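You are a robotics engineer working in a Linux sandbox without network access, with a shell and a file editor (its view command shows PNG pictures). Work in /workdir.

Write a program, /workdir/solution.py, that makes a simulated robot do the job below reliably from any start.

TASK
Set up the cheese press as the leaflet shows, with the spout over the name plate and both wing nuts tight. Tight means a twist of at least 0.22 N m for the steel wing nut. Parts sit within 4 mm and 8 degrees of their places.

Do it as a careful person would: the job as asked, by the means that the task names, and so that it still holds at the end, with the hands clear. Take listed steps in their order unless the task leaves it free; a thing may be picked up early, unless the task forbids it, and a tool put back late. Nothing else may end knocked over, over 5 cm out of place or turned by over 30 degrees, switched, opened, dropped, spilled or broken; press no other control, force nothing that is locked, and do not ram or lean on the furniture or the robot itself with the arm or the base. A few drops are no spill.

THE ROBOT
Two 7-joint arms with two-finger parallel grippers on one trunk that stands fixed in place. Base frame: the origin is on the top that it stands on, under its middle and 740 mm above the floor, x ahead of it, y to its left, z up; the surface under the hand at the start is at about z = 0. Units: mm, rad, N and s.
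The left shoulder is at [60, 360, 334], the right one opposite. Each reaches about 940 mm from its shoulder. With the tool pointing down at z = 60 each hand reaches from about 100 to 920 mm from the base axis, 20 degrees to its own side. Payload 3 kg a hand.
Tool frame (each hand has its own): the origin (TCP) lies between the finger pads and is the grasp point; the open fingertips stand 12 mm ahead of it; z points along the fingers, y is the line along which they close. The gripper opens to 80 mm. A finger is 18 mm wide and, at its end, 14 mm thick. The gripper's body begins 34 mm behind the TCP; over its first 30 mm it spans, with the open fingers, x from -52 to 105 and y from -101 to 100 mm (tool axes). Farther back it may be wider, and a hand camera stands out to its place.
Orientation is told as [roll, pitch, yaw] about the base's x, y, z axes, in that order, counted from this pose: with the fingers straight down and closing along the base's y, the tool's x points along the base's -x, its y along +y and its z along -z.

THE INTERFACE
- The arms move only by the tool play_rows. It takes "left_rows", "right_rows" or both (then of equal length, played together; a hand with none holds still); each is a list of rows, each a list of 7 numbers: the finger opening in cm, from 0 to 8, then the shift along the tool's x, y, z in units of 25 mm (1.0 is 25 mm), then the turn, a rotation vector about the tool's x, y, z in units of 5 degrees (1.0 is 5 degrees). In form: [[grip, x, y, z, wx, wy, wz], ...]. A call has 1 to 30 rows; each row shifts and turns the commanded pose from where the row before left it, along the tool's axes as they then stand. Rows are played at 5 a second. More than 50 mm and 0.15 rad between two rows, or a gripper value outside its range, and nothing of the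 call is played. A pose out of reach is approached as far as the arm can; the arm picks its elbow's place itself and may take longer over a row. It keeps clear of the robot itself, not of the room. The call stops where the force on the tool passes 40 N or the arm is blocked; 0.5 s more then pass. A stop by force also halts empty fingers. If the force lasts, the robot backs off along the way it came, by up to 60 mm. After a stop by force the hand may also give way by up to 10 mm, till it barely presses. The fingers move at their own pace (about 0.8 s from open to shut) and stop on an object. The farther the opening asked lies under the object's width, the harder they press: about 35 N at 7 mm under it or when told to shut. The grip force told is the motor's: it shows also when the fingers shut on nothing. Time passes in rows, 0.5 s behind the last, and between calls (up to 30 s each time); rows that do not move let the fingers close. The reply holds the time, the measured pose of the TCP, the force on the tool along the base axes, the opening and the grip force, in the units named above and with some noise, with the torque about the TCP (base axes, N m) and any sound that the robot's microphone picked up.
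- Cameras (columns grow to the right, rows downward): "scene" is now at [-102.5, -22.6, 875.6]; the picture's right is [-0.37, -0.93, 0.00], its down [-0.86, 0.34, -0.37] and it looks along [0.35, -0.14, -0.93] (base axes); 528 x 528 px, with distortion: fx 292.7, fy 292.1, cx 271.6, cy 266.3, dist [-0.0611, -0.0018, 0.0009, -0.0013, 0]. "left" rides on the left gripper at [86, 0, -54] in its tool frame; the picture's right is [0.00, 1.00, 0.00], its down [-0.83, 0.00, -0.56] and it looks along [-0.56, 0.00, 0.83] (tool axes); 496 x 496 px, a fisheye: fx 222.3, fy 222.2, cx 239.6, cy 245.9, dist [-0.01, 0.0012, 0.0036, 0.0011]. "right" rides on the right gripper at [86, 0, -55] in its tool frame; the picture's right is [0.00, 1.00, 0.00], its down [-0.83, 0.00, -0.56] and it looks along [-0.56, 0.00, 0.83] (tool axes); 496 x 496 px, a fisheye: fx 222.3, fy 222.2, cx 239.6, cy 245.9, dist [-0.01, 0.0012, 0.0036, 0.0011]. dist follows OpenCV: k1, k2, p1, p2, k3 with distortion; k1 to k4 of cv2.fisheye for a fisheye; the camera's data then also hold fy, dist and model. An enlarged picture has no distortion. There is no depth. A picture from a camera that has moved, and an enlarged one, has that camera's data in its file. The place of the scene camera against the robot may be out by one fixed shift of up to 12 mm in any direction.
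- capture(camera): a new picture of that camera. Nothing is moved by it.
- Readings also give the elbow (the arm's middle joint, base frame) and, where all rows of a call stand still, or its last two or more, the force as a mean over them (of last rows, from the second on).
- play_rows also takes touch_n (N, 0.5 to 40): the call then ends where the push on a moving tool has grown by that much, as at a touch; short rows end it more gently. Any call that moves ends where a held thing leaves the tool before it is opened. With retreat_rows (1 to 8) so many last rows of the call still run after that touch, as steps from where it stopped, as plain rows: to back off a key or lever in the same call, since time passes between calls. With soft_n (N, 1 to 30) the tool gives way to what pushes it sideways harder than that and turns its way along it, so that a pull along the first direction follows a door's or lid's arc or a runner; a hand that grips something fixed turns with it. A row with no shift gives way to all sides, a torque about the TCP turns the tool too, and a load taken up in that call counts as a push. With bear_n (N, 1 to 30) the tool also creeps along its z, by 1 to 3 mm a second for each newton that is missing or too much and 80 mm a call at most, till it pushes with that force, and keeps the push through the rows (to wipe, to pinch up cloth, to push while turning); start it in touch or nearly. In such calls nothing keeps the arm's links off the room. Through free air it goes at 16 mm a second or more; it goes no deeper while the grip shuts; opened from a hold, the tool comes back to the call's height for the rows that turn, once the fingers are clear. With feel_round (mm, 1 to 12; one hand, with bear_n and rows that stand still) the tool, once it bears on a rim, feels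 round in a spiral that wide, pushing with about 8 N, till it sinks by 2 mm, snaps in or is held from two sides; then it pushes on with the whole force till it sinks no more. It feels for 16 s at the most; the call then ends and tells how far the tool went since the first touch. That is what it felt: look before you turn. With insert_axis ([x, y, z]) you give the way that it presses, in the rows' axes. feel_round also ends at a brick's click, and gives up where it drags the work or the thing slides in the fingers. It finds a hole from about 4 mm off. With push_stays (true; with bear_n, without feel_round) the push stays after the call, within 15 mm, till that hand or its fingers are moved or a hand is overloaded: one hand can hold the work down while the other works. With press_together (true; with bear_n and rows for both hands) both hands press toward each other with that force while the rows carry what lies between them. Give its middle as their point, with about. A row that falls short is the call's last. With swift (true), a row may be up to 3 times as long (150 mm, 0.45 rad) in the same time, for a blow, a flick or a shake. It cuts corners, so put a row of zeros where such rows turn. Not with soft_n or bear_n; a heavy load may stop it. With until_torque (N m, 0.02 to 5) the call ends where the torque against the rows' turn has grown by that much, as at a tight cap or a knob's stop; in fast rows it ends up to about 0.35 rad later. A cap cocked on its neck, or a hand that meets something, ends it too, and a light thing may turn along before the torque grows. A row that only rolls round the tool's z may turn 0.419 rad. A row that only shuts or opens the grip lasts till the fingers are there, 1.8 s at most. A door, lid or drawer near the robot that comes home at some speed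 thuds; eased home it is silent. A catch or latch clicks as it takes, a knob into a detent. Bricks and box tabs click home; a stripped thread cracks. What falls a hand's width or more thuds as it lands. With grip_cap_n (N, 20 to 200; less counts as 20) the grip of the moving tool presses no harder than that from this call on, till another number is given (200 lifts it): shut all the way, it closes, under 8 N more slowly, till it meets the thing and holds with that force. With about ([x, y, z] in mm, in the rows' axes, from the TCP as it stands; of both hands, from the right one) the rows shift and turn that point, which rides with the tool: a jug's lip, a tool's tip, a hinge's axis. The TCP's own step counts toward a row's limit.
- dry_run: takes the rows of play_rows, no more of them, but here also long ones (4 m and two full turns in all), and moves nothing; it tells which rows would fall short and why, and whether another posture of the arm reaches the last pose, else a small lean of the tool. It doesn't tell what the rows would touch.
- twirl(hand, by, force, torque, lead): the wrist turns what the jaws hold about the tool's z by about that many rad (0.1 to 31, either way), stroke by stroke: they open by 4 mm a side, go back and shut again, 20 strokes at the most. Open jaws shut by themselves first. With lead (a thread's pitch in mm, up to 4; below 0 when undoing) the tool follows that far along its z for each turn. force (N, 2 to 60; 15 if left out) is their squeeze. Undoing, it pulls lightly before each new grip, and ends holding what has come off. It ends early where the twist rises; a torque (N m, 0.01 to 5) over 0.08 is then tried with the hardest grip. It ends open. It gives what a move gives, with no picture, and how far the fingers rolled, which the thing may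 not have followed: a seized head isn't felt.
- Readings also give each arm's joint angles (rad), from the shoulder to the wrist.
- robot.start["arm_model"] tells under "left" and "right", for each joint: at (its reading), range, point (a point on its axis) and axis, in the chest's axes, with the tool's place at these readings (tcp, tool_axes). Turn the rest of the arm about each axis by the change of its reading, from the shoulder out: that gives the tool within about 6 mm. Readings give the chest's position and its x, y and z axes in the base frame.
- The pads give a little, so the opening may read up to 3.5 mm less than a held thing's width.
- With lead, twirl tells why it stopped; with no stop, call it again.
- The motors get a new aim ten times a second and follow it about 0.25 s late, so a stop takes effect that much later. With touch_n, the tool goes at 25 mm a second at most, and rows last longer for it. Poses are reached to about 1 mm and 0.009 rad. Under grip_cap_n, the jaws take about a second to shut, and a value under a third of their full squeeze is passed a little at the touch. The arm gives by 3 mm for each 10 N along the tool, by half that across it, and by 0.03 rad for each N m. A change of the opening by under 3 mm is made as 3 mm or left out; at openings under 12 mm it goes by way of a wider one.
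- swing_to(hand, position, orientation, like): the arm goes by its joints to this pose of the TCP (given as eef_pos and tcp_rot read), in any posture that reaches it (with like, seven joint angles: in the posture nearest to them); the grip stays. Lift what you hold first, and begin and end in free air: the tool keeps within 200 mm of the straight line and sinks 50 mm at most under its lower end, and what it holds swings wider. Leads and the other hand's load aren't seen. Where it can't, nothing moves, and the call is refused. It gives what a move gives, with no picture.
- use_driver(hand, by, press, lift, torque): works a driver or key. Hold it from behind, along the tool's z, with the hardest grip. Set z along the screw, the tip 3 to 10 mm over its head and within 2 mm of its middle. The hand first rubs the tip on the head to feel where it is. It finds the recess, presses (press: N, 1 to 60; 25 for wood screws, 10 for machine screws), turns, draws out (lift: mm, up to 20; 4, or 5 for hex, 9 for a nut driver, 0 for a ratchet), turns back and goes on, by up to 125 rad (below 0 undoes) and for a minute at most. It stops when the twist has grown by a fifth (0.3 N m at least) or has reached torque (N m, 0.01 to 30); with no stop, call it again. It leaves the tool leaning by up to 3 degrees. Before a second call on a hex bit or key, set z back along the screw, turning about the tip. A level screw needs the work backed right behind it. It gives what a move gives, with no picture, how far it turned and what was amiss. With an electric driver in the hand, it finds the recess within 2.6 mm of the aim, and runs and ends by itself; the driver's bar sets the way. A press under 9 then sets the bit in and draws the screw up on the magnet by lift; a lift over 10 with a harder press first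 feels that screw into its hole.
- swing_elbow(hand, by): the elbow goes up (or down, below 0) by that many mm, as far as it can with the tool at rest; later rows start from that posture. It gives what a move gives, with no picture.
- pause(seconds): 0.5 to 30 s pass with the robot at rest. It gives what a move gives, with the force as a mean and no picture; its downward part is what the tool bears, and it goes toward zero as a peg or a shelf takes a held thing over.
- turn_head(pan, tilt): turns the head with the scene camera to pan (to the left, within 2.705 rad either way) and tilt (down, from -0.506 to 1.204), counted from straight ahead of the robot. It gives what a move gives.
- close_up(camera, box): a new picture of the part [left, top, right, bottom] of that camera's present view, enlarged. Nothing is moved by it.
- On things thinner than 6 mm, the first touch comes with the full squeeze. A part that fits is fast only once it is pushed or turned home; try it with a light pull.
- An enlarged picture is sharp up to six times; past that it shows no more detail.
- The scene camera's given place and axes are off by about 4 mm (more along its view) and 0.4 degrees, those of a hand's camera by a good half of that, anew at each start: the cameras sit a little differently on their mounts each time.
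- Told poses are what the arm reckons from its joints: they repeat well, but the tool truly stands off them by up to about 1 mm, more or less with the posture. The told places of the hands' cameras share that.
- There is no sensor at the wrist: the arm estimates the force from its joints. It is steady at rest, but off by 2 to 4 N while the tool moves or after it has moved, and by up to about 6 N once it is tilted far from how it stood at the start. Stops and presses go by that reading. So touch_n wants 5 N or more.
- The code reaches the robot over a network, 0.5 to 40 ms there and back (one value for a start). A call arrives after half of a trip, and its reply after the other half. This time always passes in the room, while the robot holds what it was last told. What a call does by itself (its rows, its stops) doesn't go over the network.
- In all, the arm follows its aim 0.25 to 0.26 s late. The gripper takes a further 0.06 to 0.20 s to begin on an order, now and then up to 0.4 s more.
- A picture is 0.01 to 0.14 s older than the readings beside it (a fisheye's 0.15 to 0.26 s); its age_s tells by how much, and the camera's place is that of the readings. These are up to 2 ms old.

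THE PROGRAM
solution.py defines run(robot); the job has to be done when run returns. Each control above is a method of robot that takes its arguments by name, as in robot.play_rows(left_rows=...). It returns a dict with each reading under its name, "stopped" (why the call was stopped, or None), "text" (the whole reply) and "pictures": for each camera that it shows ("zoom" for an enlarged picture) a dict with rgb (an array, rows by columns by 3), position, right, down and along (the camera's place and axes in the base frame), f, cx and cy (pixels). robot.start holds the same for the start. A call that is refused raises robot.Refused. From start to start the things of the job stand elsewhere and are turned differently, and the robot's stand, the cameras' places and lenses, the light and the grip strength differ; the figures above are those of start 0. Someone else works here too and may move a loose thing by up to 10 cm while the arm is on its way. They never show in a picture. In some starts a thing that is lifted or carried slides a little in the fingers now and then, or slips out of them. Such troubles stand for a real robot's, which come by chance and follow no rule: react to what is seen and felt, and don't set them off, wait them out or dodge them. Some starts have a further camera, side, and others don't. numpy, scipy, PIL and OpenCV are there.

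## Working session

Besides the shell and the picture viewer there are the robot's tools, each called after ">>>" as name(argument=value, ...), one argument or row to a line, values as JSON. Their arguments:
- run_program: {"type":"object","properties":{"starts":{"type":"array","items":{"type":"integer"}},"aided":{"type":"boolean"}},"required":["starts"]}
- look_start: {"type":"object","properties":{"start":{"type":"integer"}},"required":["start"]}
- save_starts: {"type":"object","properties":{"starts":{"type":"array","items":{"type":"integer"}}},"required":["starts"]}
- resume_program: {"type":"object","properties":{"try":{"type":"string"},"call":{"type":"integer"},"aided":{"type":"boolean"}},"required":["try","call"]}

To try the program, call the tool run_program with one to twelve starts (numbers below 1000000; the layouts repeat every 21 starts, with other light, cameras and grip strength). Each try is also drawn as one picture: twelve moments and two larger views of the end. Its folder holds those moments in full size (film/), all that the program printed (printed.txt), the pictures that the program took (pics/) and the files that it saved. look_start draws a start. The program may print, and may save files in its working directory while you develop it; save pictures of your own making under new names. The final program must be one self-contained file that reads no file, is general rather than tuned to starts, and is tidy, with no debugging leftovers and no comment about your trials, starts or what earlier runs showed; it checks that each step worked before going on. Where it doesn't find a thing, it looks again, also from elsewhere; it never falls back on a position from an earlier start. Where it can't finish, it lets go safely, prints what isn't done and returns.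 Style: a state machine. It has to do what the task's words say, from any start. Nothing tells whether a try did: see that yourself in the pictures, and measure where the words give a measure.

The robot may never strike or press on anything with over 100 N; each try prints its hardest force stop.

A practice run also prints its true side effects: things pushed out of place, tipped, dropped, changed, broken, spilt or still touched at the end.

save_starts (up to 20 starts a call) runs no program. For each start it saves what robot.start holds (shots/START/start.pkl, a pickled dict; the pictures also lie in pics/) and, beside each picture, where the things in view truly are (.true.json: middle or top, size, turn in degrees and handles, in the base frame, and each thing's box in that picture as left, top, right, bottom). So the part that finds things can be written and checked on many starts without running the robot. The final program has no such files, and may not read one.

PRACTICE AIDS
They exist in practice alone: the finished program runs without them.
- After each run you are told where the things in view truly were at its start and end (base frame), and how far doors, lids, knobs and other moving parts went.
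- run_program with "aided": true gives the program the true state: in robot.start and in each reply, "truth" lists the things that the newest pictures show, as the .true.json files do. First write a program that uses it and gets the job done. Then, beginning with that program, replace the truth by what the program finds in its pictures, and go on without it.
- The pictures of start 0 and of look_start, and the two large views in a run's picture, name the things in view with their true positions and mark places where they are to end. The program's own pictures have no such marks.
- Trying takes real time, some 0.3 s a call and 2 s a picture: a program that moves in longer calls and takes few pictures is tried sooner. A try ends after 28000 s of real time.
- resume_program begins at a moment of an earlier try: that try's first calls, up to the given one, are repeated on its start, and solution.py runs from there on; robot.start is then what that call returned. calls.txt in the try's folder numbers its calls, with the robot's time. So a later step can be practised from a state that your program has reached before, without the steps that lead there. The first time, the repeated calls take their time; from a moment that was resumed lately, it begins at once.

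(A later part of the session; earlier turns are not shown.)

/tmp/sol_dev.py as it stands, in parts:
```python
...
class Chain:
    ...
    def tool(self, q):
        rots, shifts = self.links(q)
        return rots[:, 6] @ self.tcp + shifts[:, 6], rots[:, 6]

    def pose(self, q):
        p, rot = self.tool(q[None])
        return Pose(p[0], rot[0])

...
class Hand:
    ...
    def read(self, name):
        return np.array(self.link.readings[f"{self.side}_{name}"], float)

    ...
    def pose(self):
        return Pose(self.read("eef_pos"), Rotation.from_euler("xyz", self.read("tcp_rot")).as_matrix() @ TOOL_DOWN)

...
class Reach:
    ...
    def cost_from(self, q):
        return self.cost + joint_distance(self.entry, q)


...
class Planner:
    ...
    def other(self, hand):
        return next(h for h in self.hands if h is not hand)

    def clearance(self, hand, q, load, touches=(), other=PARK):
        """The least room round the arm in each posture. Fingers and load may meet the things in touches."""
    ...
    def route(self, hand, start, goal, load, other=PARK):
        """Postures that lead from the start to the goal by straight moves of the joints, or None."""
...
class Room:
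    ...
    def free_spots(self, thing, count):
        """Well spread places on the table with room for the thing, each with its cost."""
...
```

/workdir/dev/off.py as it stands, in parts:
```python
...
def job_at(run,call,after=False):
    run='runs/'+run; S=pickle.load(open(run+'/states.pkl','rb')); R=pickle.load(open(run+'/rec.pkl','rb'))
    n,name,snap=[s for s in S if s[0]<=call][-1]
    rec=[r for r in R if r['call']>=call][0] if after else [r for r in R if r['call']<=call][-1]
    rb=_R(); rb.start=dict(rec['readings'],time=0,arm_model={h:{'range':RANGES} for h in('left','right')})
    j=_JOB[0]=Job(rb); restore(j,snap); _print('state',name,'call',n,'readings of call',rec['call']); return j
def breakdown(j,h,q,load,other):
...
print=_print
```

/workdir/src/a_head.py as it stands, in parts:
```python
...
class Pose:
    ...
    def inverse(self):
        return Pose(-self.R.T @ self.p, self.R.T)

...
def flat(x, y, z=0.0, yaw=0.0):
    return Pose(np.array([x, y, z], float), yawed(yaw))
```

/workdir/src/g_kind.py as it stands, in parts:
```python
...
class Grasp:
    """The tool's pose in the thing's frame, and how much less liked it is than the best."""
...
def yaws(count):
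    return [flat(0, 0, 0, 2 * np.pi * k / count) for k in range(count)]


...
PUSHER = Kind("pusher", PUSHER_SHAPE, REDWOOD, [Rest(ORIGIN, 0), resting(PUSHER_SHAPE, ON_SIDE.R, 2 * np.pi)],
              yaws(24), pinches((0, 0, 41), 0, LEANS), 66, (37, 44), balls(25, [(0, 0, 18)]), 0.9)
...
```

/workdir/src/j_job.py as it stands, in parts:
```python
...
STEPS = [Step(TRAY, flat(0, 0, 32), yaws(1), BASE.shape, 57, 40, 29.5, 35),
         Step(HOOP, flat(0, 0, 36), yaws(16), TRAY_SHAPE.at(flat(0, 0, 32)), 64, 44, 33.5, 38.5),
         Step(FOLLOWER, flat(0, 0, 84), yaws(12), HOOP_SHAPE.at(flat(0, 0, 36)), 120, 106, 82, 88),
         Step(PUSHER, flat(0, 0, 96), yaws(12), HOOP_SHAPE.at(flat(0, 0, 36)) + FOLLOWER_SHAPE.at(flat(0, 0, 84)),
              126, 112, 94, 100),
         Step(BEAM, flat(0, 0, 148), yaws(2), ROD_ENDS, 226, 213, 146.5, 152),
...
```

```bash
cd /workdir && cat src/c_hand.py && cat dev/aid.py && cat dev/off.py && cat mk.sh && cat dev/x_odd.py
```

```text
# ---------------------------------------------------------------------------------------------
# Talking to the robot
# ---------------------------------------------------------------------------------------------
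class Link:
    """Calls the robot and keeps its newest readings."""

    def __init__(self, robot):
        self.robot = robot
        self.readings = robot.start

    def call(self, name, **arguments):
        try:
            reply = getattr(self.robot, name)(**arguments)
        except self.robot.Refused as refusal:
            raise Refusal(f"{name} was refused: {refusal}") from None
        if "left_eef_pos" in reply:
            self.readings = reply
        return reply


@dataclass
class Load:
    """What the planner needs of a hand: its gap, balls round what it holds, and how far that may be tipped."""
    gap: float
    balls: np.ndarray = field(default_factory=lambda: np.zeros((0, 4)))
    tilt: float = np.pi


class Hand:
    """One arm with its gripper."""

    def __init__(self, link, side):
        self.link, self.side = link, side
        self.chain = Chain(side, link.readings["arm_model"][side]["range"])
        self.opening = 80.0
        self.load = Load(self.opening)
        self.aim = self.pose

    def read(self, name):
        return np.array(self.link.readings[f"{self.side}_{name}"], float)

    @property
    def pose(self):
        return Pose(self.read("eef_pos"), Rotation.from_euler("xyz", self.read("tcp_rot")).as_matrix() @ TOOL_DOWN)

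    @property
    def q(self):
        return self.read("joint angles")

    @property
    def gap(self):
        return float(self.read("finger_gap"))

    @property
    def squeeze(self):
        return float(self.read("grasp_force"))

    def row(self, shift=(0, 0, 0), spin=(0, 0, 0)):
        return [self.opening / 10, *(float(s) / 25 for s in shift), *(float(np.degrees(s)) / 5 for s in spin)]

    def play(self, rows, **options):
        """Plays the rows, and keeps track of the commanded pose from which the next ones count; tells of a stop."""
        for first in range(0, len(rows), 30):
            batch = rows[first:first + 30]
            reply = self.link.call("play_rows", **{f"{self.side}_rows": batch}, **options)
            if reply["stopped"]:
                self.aim = self.pose
                return reply["stopped"]
            if "out of reach" in reply["text"]:
                self.aim = self.pose
                raise Hindered(self, "it fell short of its aim")
            for row in batch:
                self.aim = self.aim @ Pose(np.array(row[1:4]) * 25, turn(row[4:], np.radians(5)))
        return None

    def rows_to(self, goal, step, swivel=0.13):
        """Rows along the straight way to the goal; fast ones begin and end at half the pace."""
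        shift, spin = goal.p - self.aim.p, turn_between(self.aim.R, goal.R)
        count = int(np.ceil(max(np.linalg.norm(shift) / step, np.linalg.norm(spin) / swivel, 1)))
        parts = np.array([0.5] + [1.0] * (count - 1) + [0.5] if count > 1 and step > 6 else [1.0] * count) / count
        rows, rot = [], self.aim.R
        for part in parts:
            rows.append(self.row(rot.T @ shift * part, spin * part))
            rot = rot @ turn(spin, part)
        return rows

    def move(self, goal, step=30.0):
        """Goes straight to the goal through free air."""
        if stop := self.play(self.rows_to(goal, step)):
            raise Hindered(self, stop)

    def settle(self, goal, within=0.5, step=25.0):
        """Goes to the goal and takes out what is left over."""
        self.move(goal, step)
        for _ in range(2):
            off, twist = goal.p - self.pose.p, turn_between(self.pose.R, goal.R)
            if np.linalg.norm(off) < within and np.linalg.norm(twist) < 0.016 * within:
                break
            self.move(self.aim @ Pose(self.aim.R.T @ off * 0.8, turn(twist, 0.6)))

    def rise(self, z, step=25.0):
        if z > self.aim.p[2] + 1:
            self.move(self.at_height(z), step)

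    def feel_down(self, goal, step=4.0, force=6.0):
        """Lowers the tool to the goal or till it touches; a touch counts once it is felt twice at one place."""
        for attempt in range(4):
            before = self.pose.p[2]
            stop = self.play(self.rows_to(goal, step), touch_n=force)
            if stop and "left the tool" in stop:
                raise Hindered(self, stop)
            if not stop or self.pose.p[2] < goal.p[2] + 1 or (attempt and before - self.pose.p[2] < 3):
                return
            self.move(self.aim.shifted(UP * 1.5))

    def at_height(self, z):
        """The commanded pose, raised or lowered."""
        return Pose(at_height(self.aim.p, z), self.aim.R)

    def roll(self, angle, pace, **options):
        """Rolls the tool about its z, clockwise seen from behind it; tells why it stopped, if it did."""
        count = int(abs(angle) / pace) + 1
        return self.play([self.row(spin=(0, 0, angle / count))] * count, **options)

    def jaws(self, opening):
        self.opening = float(np.clip(opening, 0, 80))
        self.play([self.row()])
        self.load = Load(self.gap)

    def swing(self, q):
        goal = self.chain.pose(q)
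        angles = Rotation.from_matrix(goal.R @ TOOL_DOWN).as_euler("xyz")
        reply = self.link.call("swing_to", hand=self.side, position=goal.p.tolist(), orientation=angles.tolist(),
                               like=q.tolist())
        self.aim = self.pose if reply["stopped"] else goal
        if reply["stopped"]:
            raise Hindered(self, reply["stopped"])


import time as _time, pickle as _pickle
np.set_printoptions(precision=2,suppress=True,linewidth=200)
_LOG=[None]; _N=[0]; _P=[0]; _REC=[]; _SNAP=[]; _JOB=[None]; _ST=['']
KINDS={'cheese press leaflet':LEAFLET,'press base':BASE,'drip tray':TRAY,'curd hoop':HOOP,'press beam':BEAM,'follower disc':FOLLOWER,'press spring':SPRING,'steel wing nut':NUT,'pusher block':PUSHER}
BYNAME={k.name:k for k in KINDS.values()}
def log(*a):
    if _LOG[0] is None: _LOG[0]=open('log.txt','w')
    print(*a,file=_LOG[0],flush=True)
_print=print
def print(*a,**k):
    _print(*a,**k)
    if 'file' not in k: log('!!',*a)
_call=Link.call
def _logged(self,name,**kw):
    _N[0]+=1
    try: r=_call(self,name,**kw)
    except Trouble as e:
        log('  #%d'%_N[0],name,'REFUSED',e,kw if name=='swing_to' else ''); raise
    if r.get('truth'): self.truth=r['truth']
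    if name in('capture','close_up'):
        _P[0]+=1; log('  #%d pic %d %s'%(_N[0],_P[0],kw))
        _REC.append(dict(tag=_ST[0],call=_N[0],cam=kw['camera'],zoom=name=='close_up',truth=r.get('truth'),snap=snapshot(_JOB[0]),readings={k:v for k,v in self.readings.items() if k.startswith(('left_','right_'))}))
    h=kw.get('hand') or ('left' if 'left_rows' in kw else 'right' if 'right_rows' in kw else None)
    if h and h+'_eef_pos' in r:
        ex=[l[:130] for l in r['text'].split('\n') if not l.startswith(('stops so far','left_','right_','chest','head','time','left joints','right joints'))]
        opt={k:v for k,v in kw.items() if k not in('left_rows','right_rows','hand','position','orientation','like')}
        log('  #%d %s %s t%.1f p%s r%s F%s T%s g%.1f/%.0f'%(_N[0],name[:5],h[0],r['time'],r[h+'_eef_pos'],r[h+'_tcp_rot'],r[h+'_wrist_force'],r[h+'_wrist_torque'],r[h+'_finger_gap'],r[h+'_grasp_force']),opt or '',ex or '', 'qerr %.2f'%np.abs(np.array(r[h+'_joint angles'])-kw['like']).max() if 'like' in kw else '',np.array(r[h+'_joint angles']) if 'like' in kw else '')
    return r
Link.call=_logged
def _pp(p): return None if p is None else (p.p.tolist(),p.R.tolist())
def _up(p): return None if p is None else Pose(np.array(p[0]),np.array(p[1]))
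def _tp(t): return None if t is None else (t.kind.name,_pp(t.pose),t.on_press)
def _tu(t): return None if t is None else Thing(BYNAME[t[0]],_up(t[1]),1.0,t[2])
def snapshot(j):
    r=j.room; p=j.plan
    return dict(table=r.table,leaflet=_tp(r.leaflet),base=_tp(r.base),clutter=[tuple(map(float,c)) for c in r.clutter],loose=[_tp(t) for t in r.loose],placed=[_tp(t) for t in r.placed],
      doubted=[(k.name,q.tolist()) for k,q in r.doubted],shift=[j.eyes[h].shift.tolist() for h in j.hands],opening=[h.opening for h in j.hands],aims=[_pp(h.aim) for h in j.hands],
      flags={k:(list(v) if isinstance(v,list) else v) for k,v in vars(j).items() if isinstance(v,(bool,int,float)) or k=='to_tighten'},poses={k:_pp(getattr(j,k)) for k in('aim','grip','grip_seen')},
      plan=p and dict(thing=_tp(p.thing),index=r.loose.index(p.thing) if p.thing in r.loose else None,pose=_pp(p.pose),grasp=_pp(p.grasp),side=p.pick.hand.side,pick=p.pick.entry.tolist(),idle=p.pick.idle.tolist(),put=p.put.entry.tolist(),to_press=p.to_press))
def restore(j,s):
    r=j.room; r.table=s['table']; r.leaflet=_tu(s['leaflet']); r.base=_tu(s['base']); r.clutter=list(s['clutter']); r.loose=[_tu(t) for t in s['loose']]; r.placed=[_tu(t) for t in s['placed']]
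    r.doubted=[(BYNAME[k],np.array(q)) for k,q in s['doubted']]
    for h,sh,o,a in zip(j.hands,s['shift'],s['opening'],s['aims']): j.eyes[h].shift=np.array(sh); h.opening=o; h.aim=_up(a); h.load=Load(h.gap)
    for k,v in s['flags'].items(): setattr(j,k,v)
    for k,v in s['poses'].items(): setattr(j,k,_up(v))
    p=s['plan']
    if p:
        h=next(h for h in j.hands if h.side==p['side']); t=_tu(p['thing']) if p['index'] is None else r.loose[p['index']]
        j.plan=Plan(0,next(x for x in STEPS[len(r.placed):] if x.kind is t.kind) if len(r.placed)<9 else STEPS[-1],t,_up(p['pose']),_up(p['grasp']),Reach(h,0,np.array(p['pick']),np.array(p['idle']),0),Reach(h,0,np.array(p['put']),np.array(p['idle']),0),p['to_press'])
        if j.grip: h.load=t.kind.load(j.grip,h.gap)
    j.planner.solids=r.solids()
def vs(kind,pose):
    T=[t for t in getattr(_JOB[0].link,'truth',None) or [] if KINDS.get(t['name']) is kind]; m=pose.apply(kind.middle)
    if not T: return 'at %s'%m.round(1)
    t=min(T,key=lambda t:np.linalg.norm(t['centre']-m))
    return 'at %s err %s yaw %.0f/%s tilt %.0f/%s'%(m.round(1),(m-t['centre']).round(1),np.degrees(pose.yaw),t['yaw'],np.degrees(np.arccos(np.clip(pose.R[2,2],-1,1))),t['tilt'])
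def _wrap(cls,name,after):
    f=getattr(cls,name)
    def g(self,*a,**k):
        r=f(self,*a,**k); after(self,r,*a); return r
    setattr(cls,name,g)
_LAST=[None]
_refine=refine
def refine(*a,**k):
    _LAST[0]=_refine(*a,**k); return _LAST[0]
_locate=locate
def locate(shape,guesses,views,reach,*a,**k):
    f=_locate(shape,guesses,views,reach,*a,**k); _LAST[0]=f
    if _ST[0]!='survey': log('   locate m%.2f n%.0f moved %s %.1fdeg'%(f.match,f.count,(f.pose.p-guesses[0].p).round(1),np.degrees(wrap(f.pose.yaw-guesses[0].yaw))))
    return f
_wrap(Room,'refit',lambda s,r,t,*a:log('=refit',t.kind.name,r,'m%.2f n%.0f'%(_LAST[0].match,_LAST[0].count),vs(t.kind,t.pose)))
_wrap(Room,'fit_press',lambda s,r,*a:log('=press',r,vs(BASE,s.base.pose)))
_wrap(Room,'greyness',lambda s,r,v,side:log('=grey',side,r))
_wrap(Room,'survey',lambda s,r,*a:[log('=found',t.kind.name,'%.2f'%t.match,vs(t.kind,t.pose)) for t in s.things]+[log('=clutter',s.table,np.array(s.clutter).round(0).tolist())])
_wrap(Job,'fit_in_hand',lambda s,r,*a:_FH.append(round(float(r.match),2)))
_FH=[]
def _gl(s,r,*a):
    log('=grip',s.plan.thing.kind.name,_FH,s.grip.p.round(1),vs(s.plan.thing.kind,s.hand.pose@s.grip)); _FH.clear()
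_wrap(Job,'check_grip',_gl)
_wrap(Job,'let_in',lambda s,r,*a:log('=let_in',s.step.kind.name,r,'foot %.1f'%s.hand.pose.apply(s.grip.p)[2]))
_wrap(Job,'fork_over',lambda s,r,n:log('=nut',vs(NUT,n.pose),'z %.1f'%n.pose.p[2]))
_wrap(Fork,'stroke',lambda s,r,*a:log('=stroke',a,'%.2f'%r[0],r[1],'z %.1f'%s.nut.pose.p[2]))
_wrap(Job,'choose',lambda s,r:log('=plan',s.plan.thing.kind.name,s.hand.side,'cost %.1f (%.1f %.1f)'%(s.plan.cost,s.plan.pick.cost,s.plan.put.cost),'press' if s.plan.to_press else 'RELAY','grasp',s.plan.grasp.p.round(0),'lean %.2f'%np.arccos(-s.plan.grasp.R[2,2]),s.plan.pick.entry,s.plan.put.entry))
def _state(name):
    f=getattr(Job,name)
    def g(self):
        _ST[0]=name; _SNAP.append((_N[0],name,snapshot(self))); t=_time.process_time()
        log('STATE',name,'call',_N[0],'t%.0f'%self.link.readings['time'],'placed',len(self.room.placed),'setbacks',self.setbacks)
        try: return f(self)
        finally: log('   cpu %s %.1f'%(name,_time.process_time()-t))
    setattr(Job,name,g)
for _s in State:
    if _s is not State.DONE: _state(_s.name.lower())
RANGES=[[-2.86234, 2.86234], [-1.72788, 1.72788], [-2.86234, 2.86234], [0.10472, 3.03687], [-2.86234, 2.86234], [-0.57596, 3.12414], [-3.64774, 2.07694]]
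RESUME=None
def _dump():
    _pickle.dump(_REC,open('rec.pkl','wb')); _pickle.dump(_SNAP,open('states.pkl','wb'))
def guard(seconds):
    import threading,os,sys
    def stop():
        _print('GUARD: out of real time',flush=True); _dump()
        import faulthandler; faulthandler.dump_traceback(file=sys.stdout); sys.stdout.flush(); os._exit(3)
    t=threading.Timer(seconds,stop); t.daemon=True; t.start()
GUARD=3600
def run(robot):
    guard(GUARD)
    robot.start.setdefault('arm_model',{h:{'range':RANGES} for h in('left','right')})
    job=_JOB[0]=Job(robot); job.link.truth=robot.start.get('truth')
    if RESUME:
        _N[0],name,snap=RESUME; restore(job,snap); job.start=lambda:State[name.upper()]
    try: job.run()
    finally:
        _dump()
        if robot.start.get('truth') is not None: log('END',[(t['name'],t['centre'],t['yaw'],t['tilt']) for t in job.link.call('capture',camera='scene')['truth']])
# offline job from a recorded run: job_at(run, call) gives the job restored at the last state entered before that call
import sys; sys.path[:0]=['/workdir/dev']
exec(open("/workdir/dev/rv.py").read())
class _R:
    class Refused(Exception): pass
def job_at(run,call,after=False):
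    run='runs/'+run; S=pickle.load(open(run+'/states.pkl','rb')); R=pickle.load(open(run+'/rec.pkl','rb'))
    n,name,snap=[s for s in S if s[0]<=call][-1]
    rec=[r for r in R if r['call']>=call][0] if after else [r for r in R if r['call']<=call][-1]
    rb=_R(); rb.start=dict(rec['readings'],time=0,arm_model={h:{'range':RANGES} for h in('left','right')})
    j=_JOB[0]=Job(rb); restore(j,snap); _print('state',name,'call',n,'readings of call',rec['call']); return j
def breakdown(j,h,q,load,other):
    fingers = np.vstack([FINGER_BALLS + (0, load.gap / 2, 0, 0)] * 2); fingers[len(FINGER_BALLS):, 1] *= -1
    carried = np.vstack([HAND_BALLS, fingers, load.balls]); C=h.chain.balls(q[None],carried)[0]; r=np.r_[LINK_BALLS[:,4],carried[:,3]]
    L=len(LINK_BALLS); tr=int((LINK_BALLS[:,0]<2).sum()); o={}
    for i,s in enumerate(ROBOT_SOLIDS):
        d=prism_distance(C[tr:],[s])-r[tr:]
        if d.min()<20: o['rs%d'%i]=(round(float(d.min()),1),int(d.argmin()+tr-L))
    d=C[:L+len(HAND_BALLS),2]-r[:L+len(HAND_BALLS)]; o['table']=(round(float(d.min()),1),int(d.argmin()-L))
    D=np.linalg.norm(C[L-8:,None]-C[None,:tr],axis=2)-r[L-8:,None]-r[:tr]; o['trunk']=round(float(D.min()-13),1)
    fa=int((LINK_BALLS[:,0]<5).sum()); D=np.linalg.norm(C[L:,None]-C[None,tr:fa],axis=2)-r[L:,None]-r[tr:fa]; o['fore']=round(float(D.min()+5),1)
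    M=j.planner.other(h).chain.balls(other[None],WHOLE_HAND)[0]; D=np.linalg.norm(C[:,None]-M[None],axis=2)-r[:,None]-np.r_[LINK_BALLS[:,4],WHOLE_HAND[:,3]]
    a,b=np.unravel_index(D.argmin(),D.shape); o['mate']=(round(float(D.min()),1),int(a-L),int(b))
    for k,v in j.planner.solids.items():
        d=prism_distance(C,v)-r
        if d.min()<15: o[getattr(getattr(k,'kind',k),'name',k)]=(round(float(d.min()),1),int(d.argmin()-L))
    return o
print=_print
#!/bin/sh
# usage: sh mk.sh [dev files...]
cd /workdir
python3 - "$@" <<'PY'
import glob,sys
parts=[open(f).read().rstrip('\n') for f in sorted(glob.glob('src/*.py'))]+[open('dev/'+f).read() for f in sys.argv[1:]]
open('solution.py','w').write('\n\n\n'.join(parts)+'\n')
PY
# experiment: pusher laid on its side twice, then the beam dropped onto its side
STEPS[:]=[STEPS[3],STEPS[4],*STEPS[:3],*STEPS[5:]]
_X=dict(force=True,round=0)
_wrap(Job,'find_bore',lambda s,r:log('=bore m%.2f n%.0f'%(_LAST[0].match,_LAST[0].count),s.pusher_axis))
_ch=Chooser.choose
def _choose(self,step,whim):
    things=[t for t in self.room.loose if t.kind is step.kind]
    if _X['force']:
        G=step.kind.grasps; step.kind.grasps=[g for g in G if step.kind is BEAM or g.pose.R[2,2]>-0.72]
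        p=self.best(step,things,False,PARK,0); step.kind.grasps=G
        if p: return p
        log('!! no forced plan'); _X['force']=False
    return _ch(self,step,whim)
Chooser.choose=_choose
_ta=Chooser.table_aims
def _aims(self,thing):
    if not _X['force']: return _ta(self,thing)
    rests=[PUSHER.rests[1].pose] if thing.kind is PUSHER else [resting(BEAM_SHAPE,turn((1,0,0),a),0).pose.shifted(UP*68) for a in(1.15,-1.15)]
    return [(flat(*spot)@spin@r@s2,cost) for spot,cost in self.room.free_spots(thing,3) for spin in yaws(8) for r in rests for s2 in (yaws(4) if thing.kind is PUSHER else [ORIGIN])]
Chooser.table_aims=_aims
_level=level
def level(tool,floor,slant=0.15):
    return _level(tool,floor,0.95 if _X['force'] and slant>0.7 else slant)
_ld=Job.lay_down
def _lay(self):
    _ld(self); _X['force']=False; self.setbacks=1; self.pusher_axis=UP
    return State.SURVEY
Job.lay_down=_lay
def _seat(self):
    self.eye.wide(); log('=HELD',vs(self.plan.thing.kind,self.hand.pose@self.grip))
    _X['round']+=1; self.plan.to_press=False; self.setbacks=0
    if _X['round'] in(1,3): _X['force']=True; return State.CARRY
    self.carry(); _ld(self)
    if _X['round']==2: STEPS.pop(0); _X['force']=True; return State.SURVEY
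    return State.FINISH
Job.seat=_seat
GUARD=1200
```

```bash
cd /workdir && cat src/a_head.py src/b_kin.py; cat /tmp/b1.py
```

```text
"""Sets up the cheese press: tray, hoop, follower, pusher, beam, two springs and two wing nuts.

Units are mm, rad and N; poses are (position, rotation matrix) in the base frame.
"""
from contextlib import contextmanager, suppress
from dataclasses import dataclass, field
from enum import Enum, auto

import cv2
import numpy as np
from scipy.spatial.transform import Rotation

# ---------------------------------------------------------------------------------------------
# Sizes of the parts
# ---------------------------------------------------------------------------------------------
BOARD_HALF, BOARD_TOP = (125.0, 85.0), 32.0
ROD_X, ROD_R, ROD_TOP = 88.0, 4.0, 220.0
PEGS, PEG_TOP = [(x, y, 0.0) for x in (-51, 51) for y in (-51, 51)], 44.0
TRAY_R, TRAY_TOP, TRAY_FLOOR, SPOUT_END = 66.0, 20.0, 4.0, 94.0
HOOP_R, HOOP_WALL, HOOP_TOP, CURD_TOP = 46.0, 3.0, 75.0, 48.0
DISC_R, DISC_TOP, KNOB_R, KNOB_TOP = 41.4, 11.5, 11.7, 35.0
PUSHER_R, PUSHER_TOP = 20.8, 52.0
BEAM_HALF, BEAM_TOP, BEAM_HOLE_R = (110.0, 17.0), 22.0, 4.5
SPRING_R, SPRING_BORE_R, SPRING_TOP = 9.0, 4.7, 32.0
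BOSS_R, BOSS_TOP, WING_GRIP = 8.4, 11.5, 16.5

UP = np.array([0.0, 0.0, 1.0])
TOOL_DOWN = np.diag([-1.0, 1.0, -1.0])


class Trouble(Exception):
    """A step did not work; the state machine decides what to try next."""


class Hindered(Trouble):
    """An arm was stopped, or fell short of its aim."""

    def __init__(self, hand, why):
        super().__init__(f"the {hand.side} arm was hindered: {why}")
        self.hand = hand


class Refusal(Trouble):
    """The robot refused a call, and nothing moved."""


# ---------------------------------------------------------------------------------------------
# Geometry
# ---------------------------------------------------------------------------------------------
def turn(axis, angle):
    return Rotation.from_rotvec(np.asarray(axis, float) * angle).as_matrix()


def yawed(angle):
    return turn(UP, angle)


def tool_down(yaw, lean=0.0):
    """Fingers down; a positive lean lifts the camera and swings the fingers toward its side."""
    return yawed(yaw) @ TOOL_DOWN @ turn((0, 1, 0), lean)


def turn_between(a, b):
    """The rotation vector from a to b, in the axes of a."""
    return Rotation.from_matrix(a.T @ b).as_rotvec()


def wrap(angle, period=2 * np.pi):
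    return (angle + period / 2) % period - period / 2


def heading(vector):
    return np.arctan2(vector[1], vector[0])


def unit(vector):
    return vector / np.linalg.norm(vector, axis=-1, keepdims=True)


def at_height(point, z):
    return np.array([point[0], point[1], z], float)


def circle(radius, z, count, x=0.0, y=0.0):
    angle = np.arange(count) * 2 * np.pi / count
    return np.column_stack([x + radius * np.cos(angle), y + radius * np.sin(angle), np.full(count, z)])


@dataclass
class Pose:
    p: np.ndarray
    R: np.ndarray

    def __matmul__(self, other):
        return Pose(self.p + self.R @ other.p, self.R @ other.R)

    def apply(self, points):
        return np.asarray(points, float) @ self.R.T + self.p

    def inverse(self):
        return Pose(-self.R.T @ self.p, self.R.T)

    def shifted(self, by):
        return Pose(self.p + by, self.R)

    def apart(self, other):
        """The distance and the angle to the other pose."""
        return np.linalg.norm(self.p - other.p), np.linalg.norm(turn_between(self.R, other.R))

    @property
    def yaw(self):
        return heading(self.R[:, 0])


def flat(x, y, z=0.0, yaw=0.0):
    return Pose(np.array([x, y, z], float), yawed(yaw))


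# ---------------------------------------------------------------------------------------------
# The arms: kinematics and shape (the right arm at zero readings; the left is its mirror image)
# ---------------------------------------------------------------------------------------------
SHOULDER = np.array([60.0, -360.0, 334.0])
JOINT_POINTS = np.array([[0, 0, 0], [0, 0, 0], [0, 0, 316], [82.5, 0, 316], [0, 0, 700], [0, 0, 700],
                         [-88, 0, 807]])
JOINT_AXES = np.array([[0, 0, 1], [0, 1, 0]] * 3 + [[0, 0, 1]], float)
TCP_AT_ZERO = np.array([-88.0, 0.0, 907.0])
# Balls that fill the links: joint, centre, radius.
LINK_BALLS = np.array([
    (0, 0, -80, 0, 56), (0, 0, -30, 0, 58), (0, 0, -35, -70, 58), (0, 0, 0, -130, 58),
    (1, 0, 30, 0, 58), (1, 0, 80, 0, 56), (1, 0, 35, 70, 58), (1, 0, 0, 130, 58), (1, 0, 0, 180, 57),
    (2, 0, 0, 235, 58), (2, 40, 35, 280, 56), (2, 82, 60, 316, 56), (2, 82, 20, 316, 56),
    (3, 82, -20, 316, 56), (3, 82, -60, 316, 56), (3, 40, -35, 350, 56), (3, 0, 0, 400, 58),
    (4, 0, 0, 455, 58), (4, 0, 20, 500, 54), (4, 0, 62, 545, 42), (4, 0, 82, 590, 36),
    (4, 0, 88, 635, 38), (4, 0, 82, 700, 50), (4, 0, 35, 700, 50),
    (5, 0, -5, 700, 50), (5, -45, 0, 700, 44), (5, -88, 0, 662, 48), (5, -88, 0, 700, 47),
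    (5, -88, 0, 738, 46), (6, -88, 0, 772, 47)], float)
# Balls that fill the gripper, in its tool frame: body, its edges, plugs, rear box and camera.
HAND_BALLS = np.array(
    [(0, y, z, 22) for y in np.linspace(-80, 80, 7) for z in (-56, -88)]
    + [(x, y, -42, 8) for x in (-12, 12) for y in np.linspace(-93, 93, 7)]
    + [(0, -66, -128, 23), (0, 66, -128, 23), (0, -90, -112, 15), (0, 90, -112, 15)]
    + [(-42, y, z, 11) for y in (-7, 7) for z in (-53, -72)]
    + [(95, 0, -66, 19), (74, 0, -77, 8), (60, 0, -83, 8), (46, 0, -89, 8)], float)
WHOLE_HAND = np.array([(0, -55, -75, 62), (0, 55, -75, 62), (80, 0, -70, 35), (0, 0, -15, 55)], float)
# One finger: x, distance out from its pad, z, radius.
FINGER_BALLS = np.array([(-3, 7, 5, 7), (3, 7, 5, 7), (0, 8, -6, 9), (0, 13, -16, 11), (0, 16, -27, 12)], float)


class Chain:
    """Kinematics of one arm, for many postures at once."""

    def __init__(self, side, limits):
        self.mirror = np.array([1.0, 1.0 if side == "right" else -1.0, 1.0])
        self.shoulder = SHOULDER * self.mirror
        self.points = JOINT_POINTS * self.mirror + self.shoulder
        self.axes = JOINT_AXES * self.mirror * self.mirror[1]
        self.tcp = TCP_AT_ZERO * self.mirror + self.shoulder
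        self.low, self.high = np.array(limits, float).T

    def links(self, q):
        rot, shift = np.tile(np.eye(3), (len(q), 1, 1)), np.zeros((len(q), 3))
        rots, shifts = [], []
        for joint, (point, axis) in enumerate(zip(self.points, self.axes)):
            skew = np.cross(np.eye(3), axis)
            angle = q[:, joint, None, None]
            step = np.eye(3) + np.sin(angle) * skew + (1 - np.cos(angle)) * (skew @ skew)
            shift = shift + np.einsum("nij,nj->ni", rot, point - step @ point)
            rot = rot @ step
            rots.append(rot)
            shifts.append(shift)
        return np.stack(rots, 1), np.stack(shifts, 1)

    def tool(self, q):
        rots, shifts = self.links(q)
        return rots[:, 6] @ self.tcp + shifts[:, 6], rots[:, 6]

    def pose(self, q):
        p, rot = self.tool(q[None])
        return Pose(p[0], rot[0])

    def balls(self, q, carried):
        """Centres of the link balls, followed by those of the balls carried in the tool frame."""
        rots, shifts = self.links(q)
        link = LINK_BALLS[:, 0].astype(int)
        centres = LINK_BALLS[:, 1:4] * self.mirror + self.shoulder
        arm = np.einsum("nkij,kj->nki", rots[:, link], centres) + shifts[:, link]
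        tool = (carried[:, :3] + self.tcp) @ rots[:, 6].transpose(0, 2, 1) + shifts[:, 6, None]
        return np.concatenate([arm, tool], 1)

    def solve(self, q, p, rot, steps):
        """Least-motion steps from the postures q toward the poses; tells which have arrived."""
        for step in range(steps + 1):
            rots, shifts = self.links(q)
            tip = rots[:, 6] @ self.tcp + shifts[:, 6]
            off = Rotation.from_matrix(rot @ rots[:, 6].transpose(0, 2, 1)).as_rotvec()
            error = np.hstack([(p - tip) / 300, off])
            if step == steps:
                return q, np.linalg.norm(error, axis=1) < 2e-3
            axes = np.einsum("nkij,kj->nki", rots, self.axes)
            levers = tip[:, None] - np.einsum("nkij,kj->nki", rots, self.points) - shifts
            jac = np.concatenate([np.cross(axes, levers) / 300, axes], 2)
            weights = np.linalg.solve(jac.transpose(0, 2, 1) @ jac + 1e-3 * np.eye(6), error[..., None])
            change = (jac @ weights)[..., 0]
            change /= np.maximum(1, np.abs(change).max(1, keepdims=True) / 0.5)
            q = np.clip(q + change, self.low, self.high)

    def guesses(self, p, rot):
        """Postures from which to solve for each pose, and the pose that each is meant for.

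        The elbow is up or swung to either side; close to the shoulder the forearm is also rolled.
        """
        wrist = (p - 207 * rot[:, :, 2] - self.shoulder) * self.mirror
        radius = np.hypot(wrist[:, 0], wrist[:, 1])
        plain = [(swing, np.nan) for swing in (0, -0.4, 0.4, -0.8, 0.8, -1.25, 1.25, -1.7, 1.7)]
        rolled = [(swing, roll) for swing in (0, -0.5, 0.5) for roll in (-2.5, -1.8, -1.0, 1.0, 1.8, 2.5)]
        index, swing, roll = np.array([(k, *seed) for k in range(len(p))
                                       for seed in (plain + rolled if radius[k] < 400 else plain)]).T
        index, free = index.astype(int), np.isnan(roll)
        q = np.zeros((len(index), 7))
        q[:, 0] = np.arctan2(wrist[index, 1], wrist[index, 0]) + swing
        q[:, 0] -= np.where(free, 0, np.arctan2(88 * np.sin(roll), radius[index] - 88 * np.cos(roll)))
        q[:, 1] = np.where(free, (radius[index] - 480) / 330, 0.1)
        q[:, 2] = -swing
        q[:, 3] = np.where(free, np.clip(2.35 - 1.3 * q[:, 1], 0.8, 2.9), 2.9)
        q = np.clip(q, self.low, self.high)
        mirror = np.diag(self.mirror)
        rest = mirror @ self.links(q)[0][:, 3].transpose(0, 2, 1) @ rot[index] @ mirror
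        q[:, 4] = np.where(free, np.arctan2(rest[:, 1, 2], rest[:, 0, 2]), roll)
        q[:, 4] -= np.where(free & (np.abs(q[:, 4]) > 2.0) & (rest[:, 2, 2] > 0.75), np.pi * np.sign(q[:, 4]), 0)
        rest = Rotation.from_rotvec(-q[:, 4, None] * UP).as_matrix() @ rest
        q[:, 5] = np.arctan2(rest[:, 0, 2], rest[:, 2, 2])
        middle = (self.low[6] + self.high[6]) / 2
        q[:, 6] = middle + wrap(np.arctan2(rest[:, 1, 0], rest[:, 1, 1]) - middle)
        return np.clip(q, self.low, self.high), index

    def follow(self, q, p, rot, count):
        """The postures that straight rows from q to the poses pass through, and which get there."""
        start, start_rot = self.tool(q)
        spin = Rotation.from_matrix(start_rot.transpose(0, 2, 1) @ rot).as_rotvec()
        path, reached = [q], np.ones(len(q), bool)
        for part in np.arange(1, count + 1) / count:
            aim = start_rot @ Rotation.from_rotvec(spin * part).as_matrix()
            q, there = self.solve(q, start + (p - start) * part, aim, 3)
            path.append(q)
            reached &= there
        return np.stack(path, 1), reached

    def slack(self, q):
        """How far each posture is from a joint's end or from the stretched arm."""
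        return np.minimum(np.minimum(q - self.low, self.high - q).min(-1), q[..., 3] - 0.62)


def prism(x, y, z0, z1, radius, half=(0.0, 0.0), yaw=0.0, taper=0.0):
    """An upright solid whose plan is a rectangle grown by the radius; with taper, its -y side slopes back."""
    return (x, y, yaw, half[0], half[1], radius, z0, z1, taper)


def prism_distance(points, prisms):
    """Distance from each point to the nearest of the prisms."""
    nearest = np.full(points.shape[:-1], 1e3, np.float32)
    x, y, z = np.moveaxis(points.astype(np.float32), -1, 0)
    for cx, cy, yaw, hx, hy, radius, z0, z1, taper in np.array(prisms, np.float32).reshape(-1, 9):
        span = hx + hy + radius + 110
        close = (z < z1 + 110) & (np.abs(x - cx) < span) & (np.abs(y - cy) < span)
        dx, dy, dz = x[close] - cx, y[close] - cy, np.maximum(z0 - z[close], z[close] - z1)
        u = np.abs(dx * np.cos(yaw) + dy * np.sin(yaw)) - hx
        v = dy * np.cos(yaw) - dx * np.sin(yaw)
        v = np.maximum(v - hy, (taper * z[close] - hy - v) / np.hypot(1, taper))
        side = np.hypot(np.maximum(u, 0), np.maximum(v, 0)) + np.minimum(np.maximum(u, v), 0) - radius
        distance = np.hypot(np.maximum(side, 0), np.maximum(dz, 0)) + np.minimum(np.maximum(side, dz), 0)
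        nearest[close] = np.minimum(nearest[close], distance)
    return nearest


def prism_round(points, z0, z1, margin):
    """The upright box or cylinder that holds the points more closely."""
    plan = points[:, :2].astype(np.float32)
    centre, radius = cv2.minEnclosingCircle(plan)
    middle, size, angle = cv2.minAreaRect(plan)
    if np.pi * radius ** 2 < size[0] * size[1]:
        return prism(*centre, z0, z1, radius + margin)
    return prism(*middle, z0, z1, margin, np.array(size) / 2, np.radians(angle))


exec(open('/workdir/dev/off.py').read())
for run,call,qs in (('040_start1',59,[1.36,0.75,-0.38,1.73,-0.56,1.26,-0.78]),('040_start4',126,[0.77,0.28,0.06,2.28,0.08,0.62,-1.74])):
    j=job_at(run,call); h=j.hand; o=j.planner.other(h).q; qs=np.array(qs)
    print('start',h.q,h.pose.p,breakdown(j,h,h.q,h.load,o))
    print('stop ',qs,h.chain.pose(qs).p,breakdown(j,h,qs,h.load,o))
    print('put',j.plan.put.entry,'base',j.room.base.pose.p,np.degrees(j.room.base.pose.yaw))
    print('direction',(qs-h.q))
    for t in np.linspace(0,1,6):
        q=h.q+(qs-h.q)*t; print('  ',t,h.chain.pose(q).p,'%.0f'%j.planner.clearance(h,q[None],h.load,other=o)[0],breakdown(j,h,q,h.load,o))
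```

```bash
cd /workdir && grep -n "#12[0-9] \|#11[5-9] " runs/040_start4/log.txt | cut -c1-420; grep -n "=plan" runs/040_start4/log.txt | cut -c1-300; echo; grep -n "#5[5-9] \|#6[0-2] " runs/040_start1/log.txt | cut -c1-420; grep -n "^12[5-8]\b\|^ *12[5-8]\b" runs/040_start4/calls.txt | cut -c1-600
```

```text
172:  #115 pic 50 {'camera': 'left'}
173:  #116 pic 51 {'camera': 'left', 'box': [177, 268, 299, 390]}
174:  #117 play_ l t127.7 p[427.7, 33.4, 111.2] r[0.002, -0.321, -2.349] F[0.1, 0.2, -3.2] T[-0.04, 0.04, -0.03] g40.7/31    
177:  #119 pic 52 {'camera': 'left'}
178:  #120 pic 53 {'camera': 'left', 'box': [169, 260, 304, 395]}
180:  #121 swing l t134.1 p[324.7, -198.9, 297.1] r[-0.122, 1.246, -0.14] F[-2.2, 1.9, -3.0] T[0.01, 0.29, 0.03] g40.7/31   qerr 0.02 [0.55 0.82 0.46 1.25 0.66 1.91 0.92]
182:  #123 pic 54 {'camera': 'left'}
185:  #125 pic 55 {'camera': 'left'}
186:  #126 pic 56 {'camera': 'left', 'box': [169, 260, 307, 398]}
188:  #127 swing l t141.1 p[409.4, -34.5, 130.1] r[-0.028, -0.066, -2.508] F[-4.2, -6.0, 2.6] T[0.26, 0.04, 0.56] g40.7/31  ['the left forearm leant on something, up to 19 N', 'stopped (left hand): the arm was blocked (hand on something outside); the commanded pose is now the measured one'] qerr 0.95 [ 0.77  0.28  0.06  2.28  0.08  0.62 -1.74]
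192:  #129 play_ l t145.4 p[409.9, -31.4, 182.9] r[-0.014, -0.068, -2.513] F[2.0, 1.4, -1.7] T[-0.06, 0.15, -0.01] g40.7/31  ['stopped in row 7 (left hand): the force on the tool passed its limit at 40 N (the readings are from after the stop); the commanded']  
54:=plan pusher right cost 7.8 (3.8 0.9) RELAY grasp [ 0.  0. 41.] lean 1.25 [0.22 0.95 0.38 1.37 0.08 2.06 0.39] [ 0.47  0.49  0.39  1.99 -0.19  1.02 -2.96]
135:=plan pusher right cost 7.8 (3.8 0.9) RELAY grasp [ 0.  0. 41.] lean 1.25 [0.22 0.95 0.38 1.37 0.08 2.06 0.39] [ 0.47  0.51  0.39  1.96 -0.21  1.07 -2.93]
149:=plan pusher left cost 6.3 (2.6 0.6) press grasp [ 0.  0. 41.] lean 1.25 [-0.12  0.36  0.76  2.39  0.13  0.55 -1.87] [0.56 0.82 0.44 1.24 0.66 1.92 0.96]
243:=plan pusher left cost 6.3 (2.6 0.9) RELAY grasp [ 0.  0. 41.] lean 1.25 [-0.12  0.36  0.76  2.39  0.13  0.55 -1.87] [ 0.66  0.33  0.02  2.23  0.25  0.86 -2.68]
258:=plan pusher left cost 5.2 (1.9 0.1) press grasp [ 0.  0. 41.] lean 1.57 [ 0.37  0.27  0.36  2.4  -0.2   0.5  -2.25] [0.7  0.99 0.42 1.06 0.45 2.56 0.75]
345:=plan beam right cost 12.5 (1.9 5.1) RELAY grasp [80.  0. 17.] lean 0.30 [-2.06 -0.26  0.91  2.94  0.56  0.72  0.04] [ 0.05  0.99  1.1   1.88  1.03  0.28 -0.51]
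421:=plan beam right cost 4.5 (0.3 2.6) press grasp [ 0.  0. 17.] lean 0.30 [1.12 0.88 0.01 1.3  0.27 1.14 0.87] [ 0.87 -0.4  -0.    2.61 -0.01  1.24 -0.02]
501:=plan beam right cost 4.9 (0.4 2.6) press grasp [ 0.  0. 17.] lean 0.30 [ 0.94  0.6   0.25  1.95 -0.54  0.35 -2.51] [ 0.87 -0.4  -0.    2.61 -0.01  1.24 -0.02]
564:=plan beam right cost 4.3 (0.3 2.6) press grasp [ 0.  0. 17.] lean 0.30 [1.19 0.8  0.   1.41 0.07 1.22 0.18] [ 0.87 -0.4  -0.    2.61 -0.01  1.24 -0.02]

80:  #55 pic 25 {'camera': 'right', 'box': [183, 272, 308, 397]}
81:  #56 play_ r t64.0 p[469.7, 37.5, 130.9] r[-0.007, 1.253, 1.824] F[-0.6, 1.2, -2.0] T[-0.23, 0.14, -0.07] g40.2/44    
84:  #58 pic 26 {'camera': 'right'}
85:  #59 pic 27 {'camera': 'right', 'box': [172, 266, 311, 405]}
87:  #60 swing r t67.1 p[464.1, 63.0, 104.1] r[0.031, 0.927, 2.133] F[-0.3, 0.8, -1.3] T[-0.31, 0.08, -0.06] g40.2/44  ['the right forearm leant on something, up to 16 N', 'stopped (right hand): the arm was blocked (forearm on something outside); the commanded pose is now the measured one'] qerr 2.23 [ 1.36  0.75 -0.38  1.73 -0.56  1.26 -0.78]
91:  #62 play_ r t71.8 p[465.6, 61.5, 203.4] r[0.033, 0.93, 2.133] F[-0.1, -0.3, -1.6] T[-0.33, -0.04, -0.16] g40.2/44  ['the right forearm leant on something, up to 10 N']  
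125:125 136.3 s capture
126:126 136.3 s close_up
127:127 141.1 s swing_to
128:128 143.7 s pause
```

```bash
cd /workdir && ls runs/040_start4 | head; python3 /tmp/b1.py 2>&1 | cut -c1-260
```

```text
calls.txt
film
film.png
log.txt
pics
printed.txt
rec.pkl
solution.py
states.pkl
state carry call 56 readings of call 59
start [ 1.33  0.94 -0.39  1.44 -0.54  1.74 -0.7 ] [469.7  37.6 130.7] {'table': (96.9, 34), 'trunk': 395.9, 'fore': 24.4, 'mate': (151.8, -11, 5), 'rods': (9.4, 31)}
stop  [ 1.36  0.75 -0.38  1.73 -0.56  1.26 -0.78] [462.79  62.76 103.94] {'table': (91.0, 32), 'trunk': 366.4, 'fore': 22.1, 'mate': (161.1, -9, 5), 'rods': (-0.3, 31)}
put [ 0.88  0.83  0.    1.35  0.03  1.28 -3.06] base [245.29  74.48   0.  ] -157.01421054356865
direction [ 0.03 -0.19  0.01  0.29 -0.02 -0.48 -0.08]
   0.0 [470.02  36.93 131.25] 9 {'table': (96.9, 34), 'trunk': 395.9, 'fore': 24.4, 'mate': (151.8, -11, 5), 'rods': (9.4, 31)}
   0.2 [471.69  41.09 124.93] 7 {'table': (94.6, 32), 'trunk': 390.7, 'fore': 23.9, 'mate': (153.6, -10, 5), 'rods': (7.4, 31)}
   0.4 [471.82  45.82 118.95] 3 {'table': (92.8, 32), 'trunk': 385.1, 'fore': 23.4, 'mate': (154.7, -10, 5), 'rods': (5.1, 31)}
   0.6000000000000001 [470.39  51.06 113.39] -4 {'table': (91.5, 32), 'trunk': 379.2, 'fore': 23.0, 'mate': (156.4, -10, 5), 'rods': (2.7, 31)}
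   0.8 [467.39  56.74 108.36] -9 {'table': (90.9, 32), 'trunk': 372.9, 'fore': 22.5, 'mate': (158.7, -10, 5), 'rods': (0.7, 31)}
   1.0 [462.79  62.76 103.94] -12 {'table': (91.0, 32), 'trunk': 366.4, 'fore': 22.1, 'mate': (161.1, -9, 5), 'rods': (-0.3, 31)}
state carry call 123 readings of call 126
start [0.55 0.82 0.46 1.25 0.66 1.91 0.92] [ 324.8 -198.8  297. ] {'table': (146.0, -27), 'trunk': 384.0, 'fore': 46.4, 'mate': (146.2, -8, 31)}
stop  [ 0.77  0.28  0.06  2.28  0.08  0.62 -1.74] [411.02 -32.78 129.55] {'table': (146.0, -27), 'trunk': 306.4, 'fore': 26.3, 'mate': (245.6, -8, 5)}
put [0.56 0.82 0.44 1.25 0.67 1.91 0.92] base [ 324.84 -198.64    0.  ] 88.94693324954034
direction [ 0.22 -0.54 -0.4   1.03 -0.58 -1.29 -2.66]
   0.0 [ 324.51 -198.89  296.98] 30 {'table': (146.0, -27), 'trunk': 384.0, 'fore': 46.4, 'mate': (146.2, -8, 31)}
   0.2 [ 329.98 -187.84  232.78] 32 {'table': (146.0, -27), 'trunk': 403.8, 'fore': 71.3, 'mate': (162.5, -8, 33)}
   0.4 [ 349.11 -158.44  182.08] 31 {'table': (146.0, -27), 'trunk': 386.0, 'fore': 44.7, 'mate': (195.6, -8, 33)}
   0.6000000000000001 [ 374.39 -118.38  148.95] 1 {'table': (132.6, 20), 'trunk': 364.2, 'fore': 25.3, 'mate': (240.5, -8, 33), 'rods': (0.9, 22)}
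   0.8 [397.47 -74.7  132.71] 16 {'table': (140.3, 27), 'trunk': 338.9, 'fore': 16.1, 'mate': (237.3, -8, 5)}
   1.0 [411.02 -32.78 129.55] 26 {'table': (146.0, -27), 'trunk': 306.4, 'fore': 26.3, 'mate': (245.6, -8, 5)}
```

```bash
cd /workdir && cat > /tmp/b2.py <<'EOF'
exec(open('/workdir/dev/off.py').read())
for run,call,qs,forced in (('040_start1',59,[1.36,0.75,-0.38,1.73,-0.56,1.26,-0.78],True),('040_start4',126,[0.77,0.28,0.06,2.28,0.08,0.62,-1.74],True)):
    j=job_at(run,call); h=j.hand; o=j.planner.other(h).q; qs=np.array(qs); plan=j.plan; thing=plan.thing
    step=STEPS[3]
    aims=[(flat(*spot)@spin@PUSHER.rests[1].pose@s2,cost) for spot,cost in j.room.free_spots(thing,3) for spin in yaws(8) for s2 in yaws(4)]
    puts=j.chooser.puts(h,step,[Grasp(j.grip.inverse(),0.0)],aims,False,plan.pick.idle)
    print(run,'start',h.q,'stop',qs)
    for reach in sorted([p for p,_,_ in puts],key=lambda r:r.cost_from(plan.put.entry))[:3]:
        print(' goal',reach.entry,'qerr %.2f'%np.abs(reach.entry-qs).max(),h.chain.pose(reach.entry).p)
        way=j.planner.route(h,h.q,reach.entry,h.load,o)
        if way is None: print('  none'); continue
        for a,b in zip(way,way[1:]):
            L=np.linspace(a,b,60); c=j.planner.clearance(h,L,h.load,other=o); p=h.chain.tool(L)[0]
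            print('   leg to',b,'min %.1f at %.2f'%(c.min(),c.argmin()/59),'bow %.0f'%np.linalg.norm(p-np.linspace(p[0],p[-1],60),axis=1).max(),'sink %.0f'%(min(p[0,2],p[-1,2])-p[:,2].min()),'nearest to stop %.2f'%np.abs(L-qs).max(1).min(),breakdown(j,h,L[c.argmin()],h.load,o))
EOF
python3 /tmp/b2.py 2>&1 | cut -c1-300; grep -n "cpu carry\|STATE carry" runs/040_start4/log.txt | head -8;  grep -n "cpu carry\|STATE carry" runs/040_start1/log.txt | head -4
```

```text
state carry call 56 readings of call 59
040_start1 start [ 1.33  0.94 -0.39  1.44 -0.54  1.74 -0.7 ] stop [ 1.36  0.75 -0.38  1.73 -0.56  1.26 -0.78]
 goal [ 0.9   0.83 -0.    1.35 -0.03  1.29 -3.  ] qerr 2.22 [481.4  159.39 110.5 ]
   leg to [ 0.9   0.83 -0.    1.35 -0.03  1.29 -3.  ] min 9.4 at 0.00 bow 37 sink 24 nearest to stop 0.39 {'table': (96.9, 34), 'trunk': 395.9, 'fore': 24.4, 'mate': (151.8, -11, 5), 'rods': (9.4, 31)}
 goal [ 0.82  0.77  0.    1.47  0.2   1.17 -2.4 ] qerr 1.62 [484.7  148.58 110.5 ]
   leg to [ 0.82  0.68  0.    1.46  0.2   1.27 -2.39] min 9.4 at 0.00 bow 49 sink 26 nearest to stop 0.36 {'table': (96.9, 34), 'trunk': 395.9, 'fore': 24.4, 'mate': (151.8, -11, 5), 'rods': (9.4, 31)}
   leg to [ 0.82  0.68  0.    1.46  0.2   1.27 -2.39] min 54.3 at 0.00 bow 0 sink 0 nearest to stop 1.61 {'table': (146.0, -27), 'trunk': 403.9, 'fore': 54.3, 'mate': (198.5, -8, 33)}
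   leg to [ 0.82  0.77  0.    1.47  0.2   1.17 -2.4 ] min 54.3 at 0.00 bow 1 sink 0 nearest to stop 1.61 {'table': (146.0, -27), 'trunk': 403.9, 'fore': 54.3, 'mate': (198.5, -8, 33)}
 goal [ 1.19  0.88 -0.41  1.34  0.28  1.31 -3.17] qerr 2.39 [481.4  159.39 110.5 ]
   leg to [ 1.19  0.88 -0.41  1.34  0.28  1.31 -3.17] min 9.4 at 0.00 bow 29 sink 14 nearest to stop 0.40 {'table': (96.9, 34), 'trunk': 395.9, 'fore': 24.4, 'mate': (151.8, -11, 5), 'rods': (9.4, 31)}
state carry call 123 readings of call 126
040_start4 start [0.55 0.82 0.46 1.25 0.66 1.91 0.92] stop [ 0.77  0.28  0.06  2.28  0.08  0.62 -1.74]
 goal [ 0.66  0.33  0.02  2.23  0.25  0.86 -2.68] qerr 0.94 [425.53  30.38 111.  ]
   leg to [ 0.66  0.33  0.02  2.23  0.25  0.86 -2.68] min 10.1 at 0.49 bow 50 sink 0 nearest to stop 0.40 {'table': (125.4, 20), 'trunk': 378.9, 'fore': 20.3, 'mate': (229.2, -8, 33), 'rods': (10.1, 46)}
 goal [ 0.71  0.46  0.02  2.2   0.1   0.17 -0.18] qerr 1.56 [518.75 -49.28 111.  ]
   leg to [ 0.71  0.46  0.02  2.2   0.1   0.17 -0.18] min 23.1 at 0.49 bow 84 sink 11 nearest to stop 1.56 {'table': (126.0, 20), 'trunk': 380.8, 'fore': 71.0, 'mate': (246.7, -8, 33)}
 goal [ 0.56  0.19  0.14  2.7  -0.2  -0.06  0.08] qerr 1.82 [398.75  40.72 111.  ]
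   leg to [ 0.43 -0.13  0.48  2.24  0.07  1.02  0.37] min 25.4 at 1.00 bow 22 sink 0 nearest to stop 2.11 {'table': (146.0, -27), 'trunk': 296.8, 'fore': 70.5, 'mate': (190.4, -4, 31)}
   leg to [ 0.43 -0.13  0.48  2.24  0.07  1.02  0.37] min 25.4 at 0.00 bow 0 sink 0 nearest to stop 2.11 {'table': (146.0, -27), 'trunk': 296.8, 'fore': 70.5, 'mate': (190.4, -4, 31)}
   leg to [ 0.56  0.19  0.14  2.7  -0.2  -0.06  0.08] min 25.4 at 0.00 bow 35 sink 0 nearest to stop 1.82 {'table': (146.0, -27), 'trunk': 296.8, 'fore': 70.5, 'mate': (190.4, -4, 31)}
86:STATE carry call 59 t67 placed 0 setbacks 0
91:   cpu carry 0.5
176:STATE carry call 117 t128 placed 0 setbacks 1
181:   cpu carry 0.5
184:STATE carry call 123 t135 placed 0 setbacks 0
189:   cpu carry 0.6
194:STATE carry call 129 t145 placed 0 setbacks 1
199:   cpu carry 0.2
83:STATE carry call 56 t64 placed 0 setbacks 0
88:   cpu carry 0.2
93:STATE carry call 62 t72 placed 0 setbacks 1
98:   cpu carry 0.4
```

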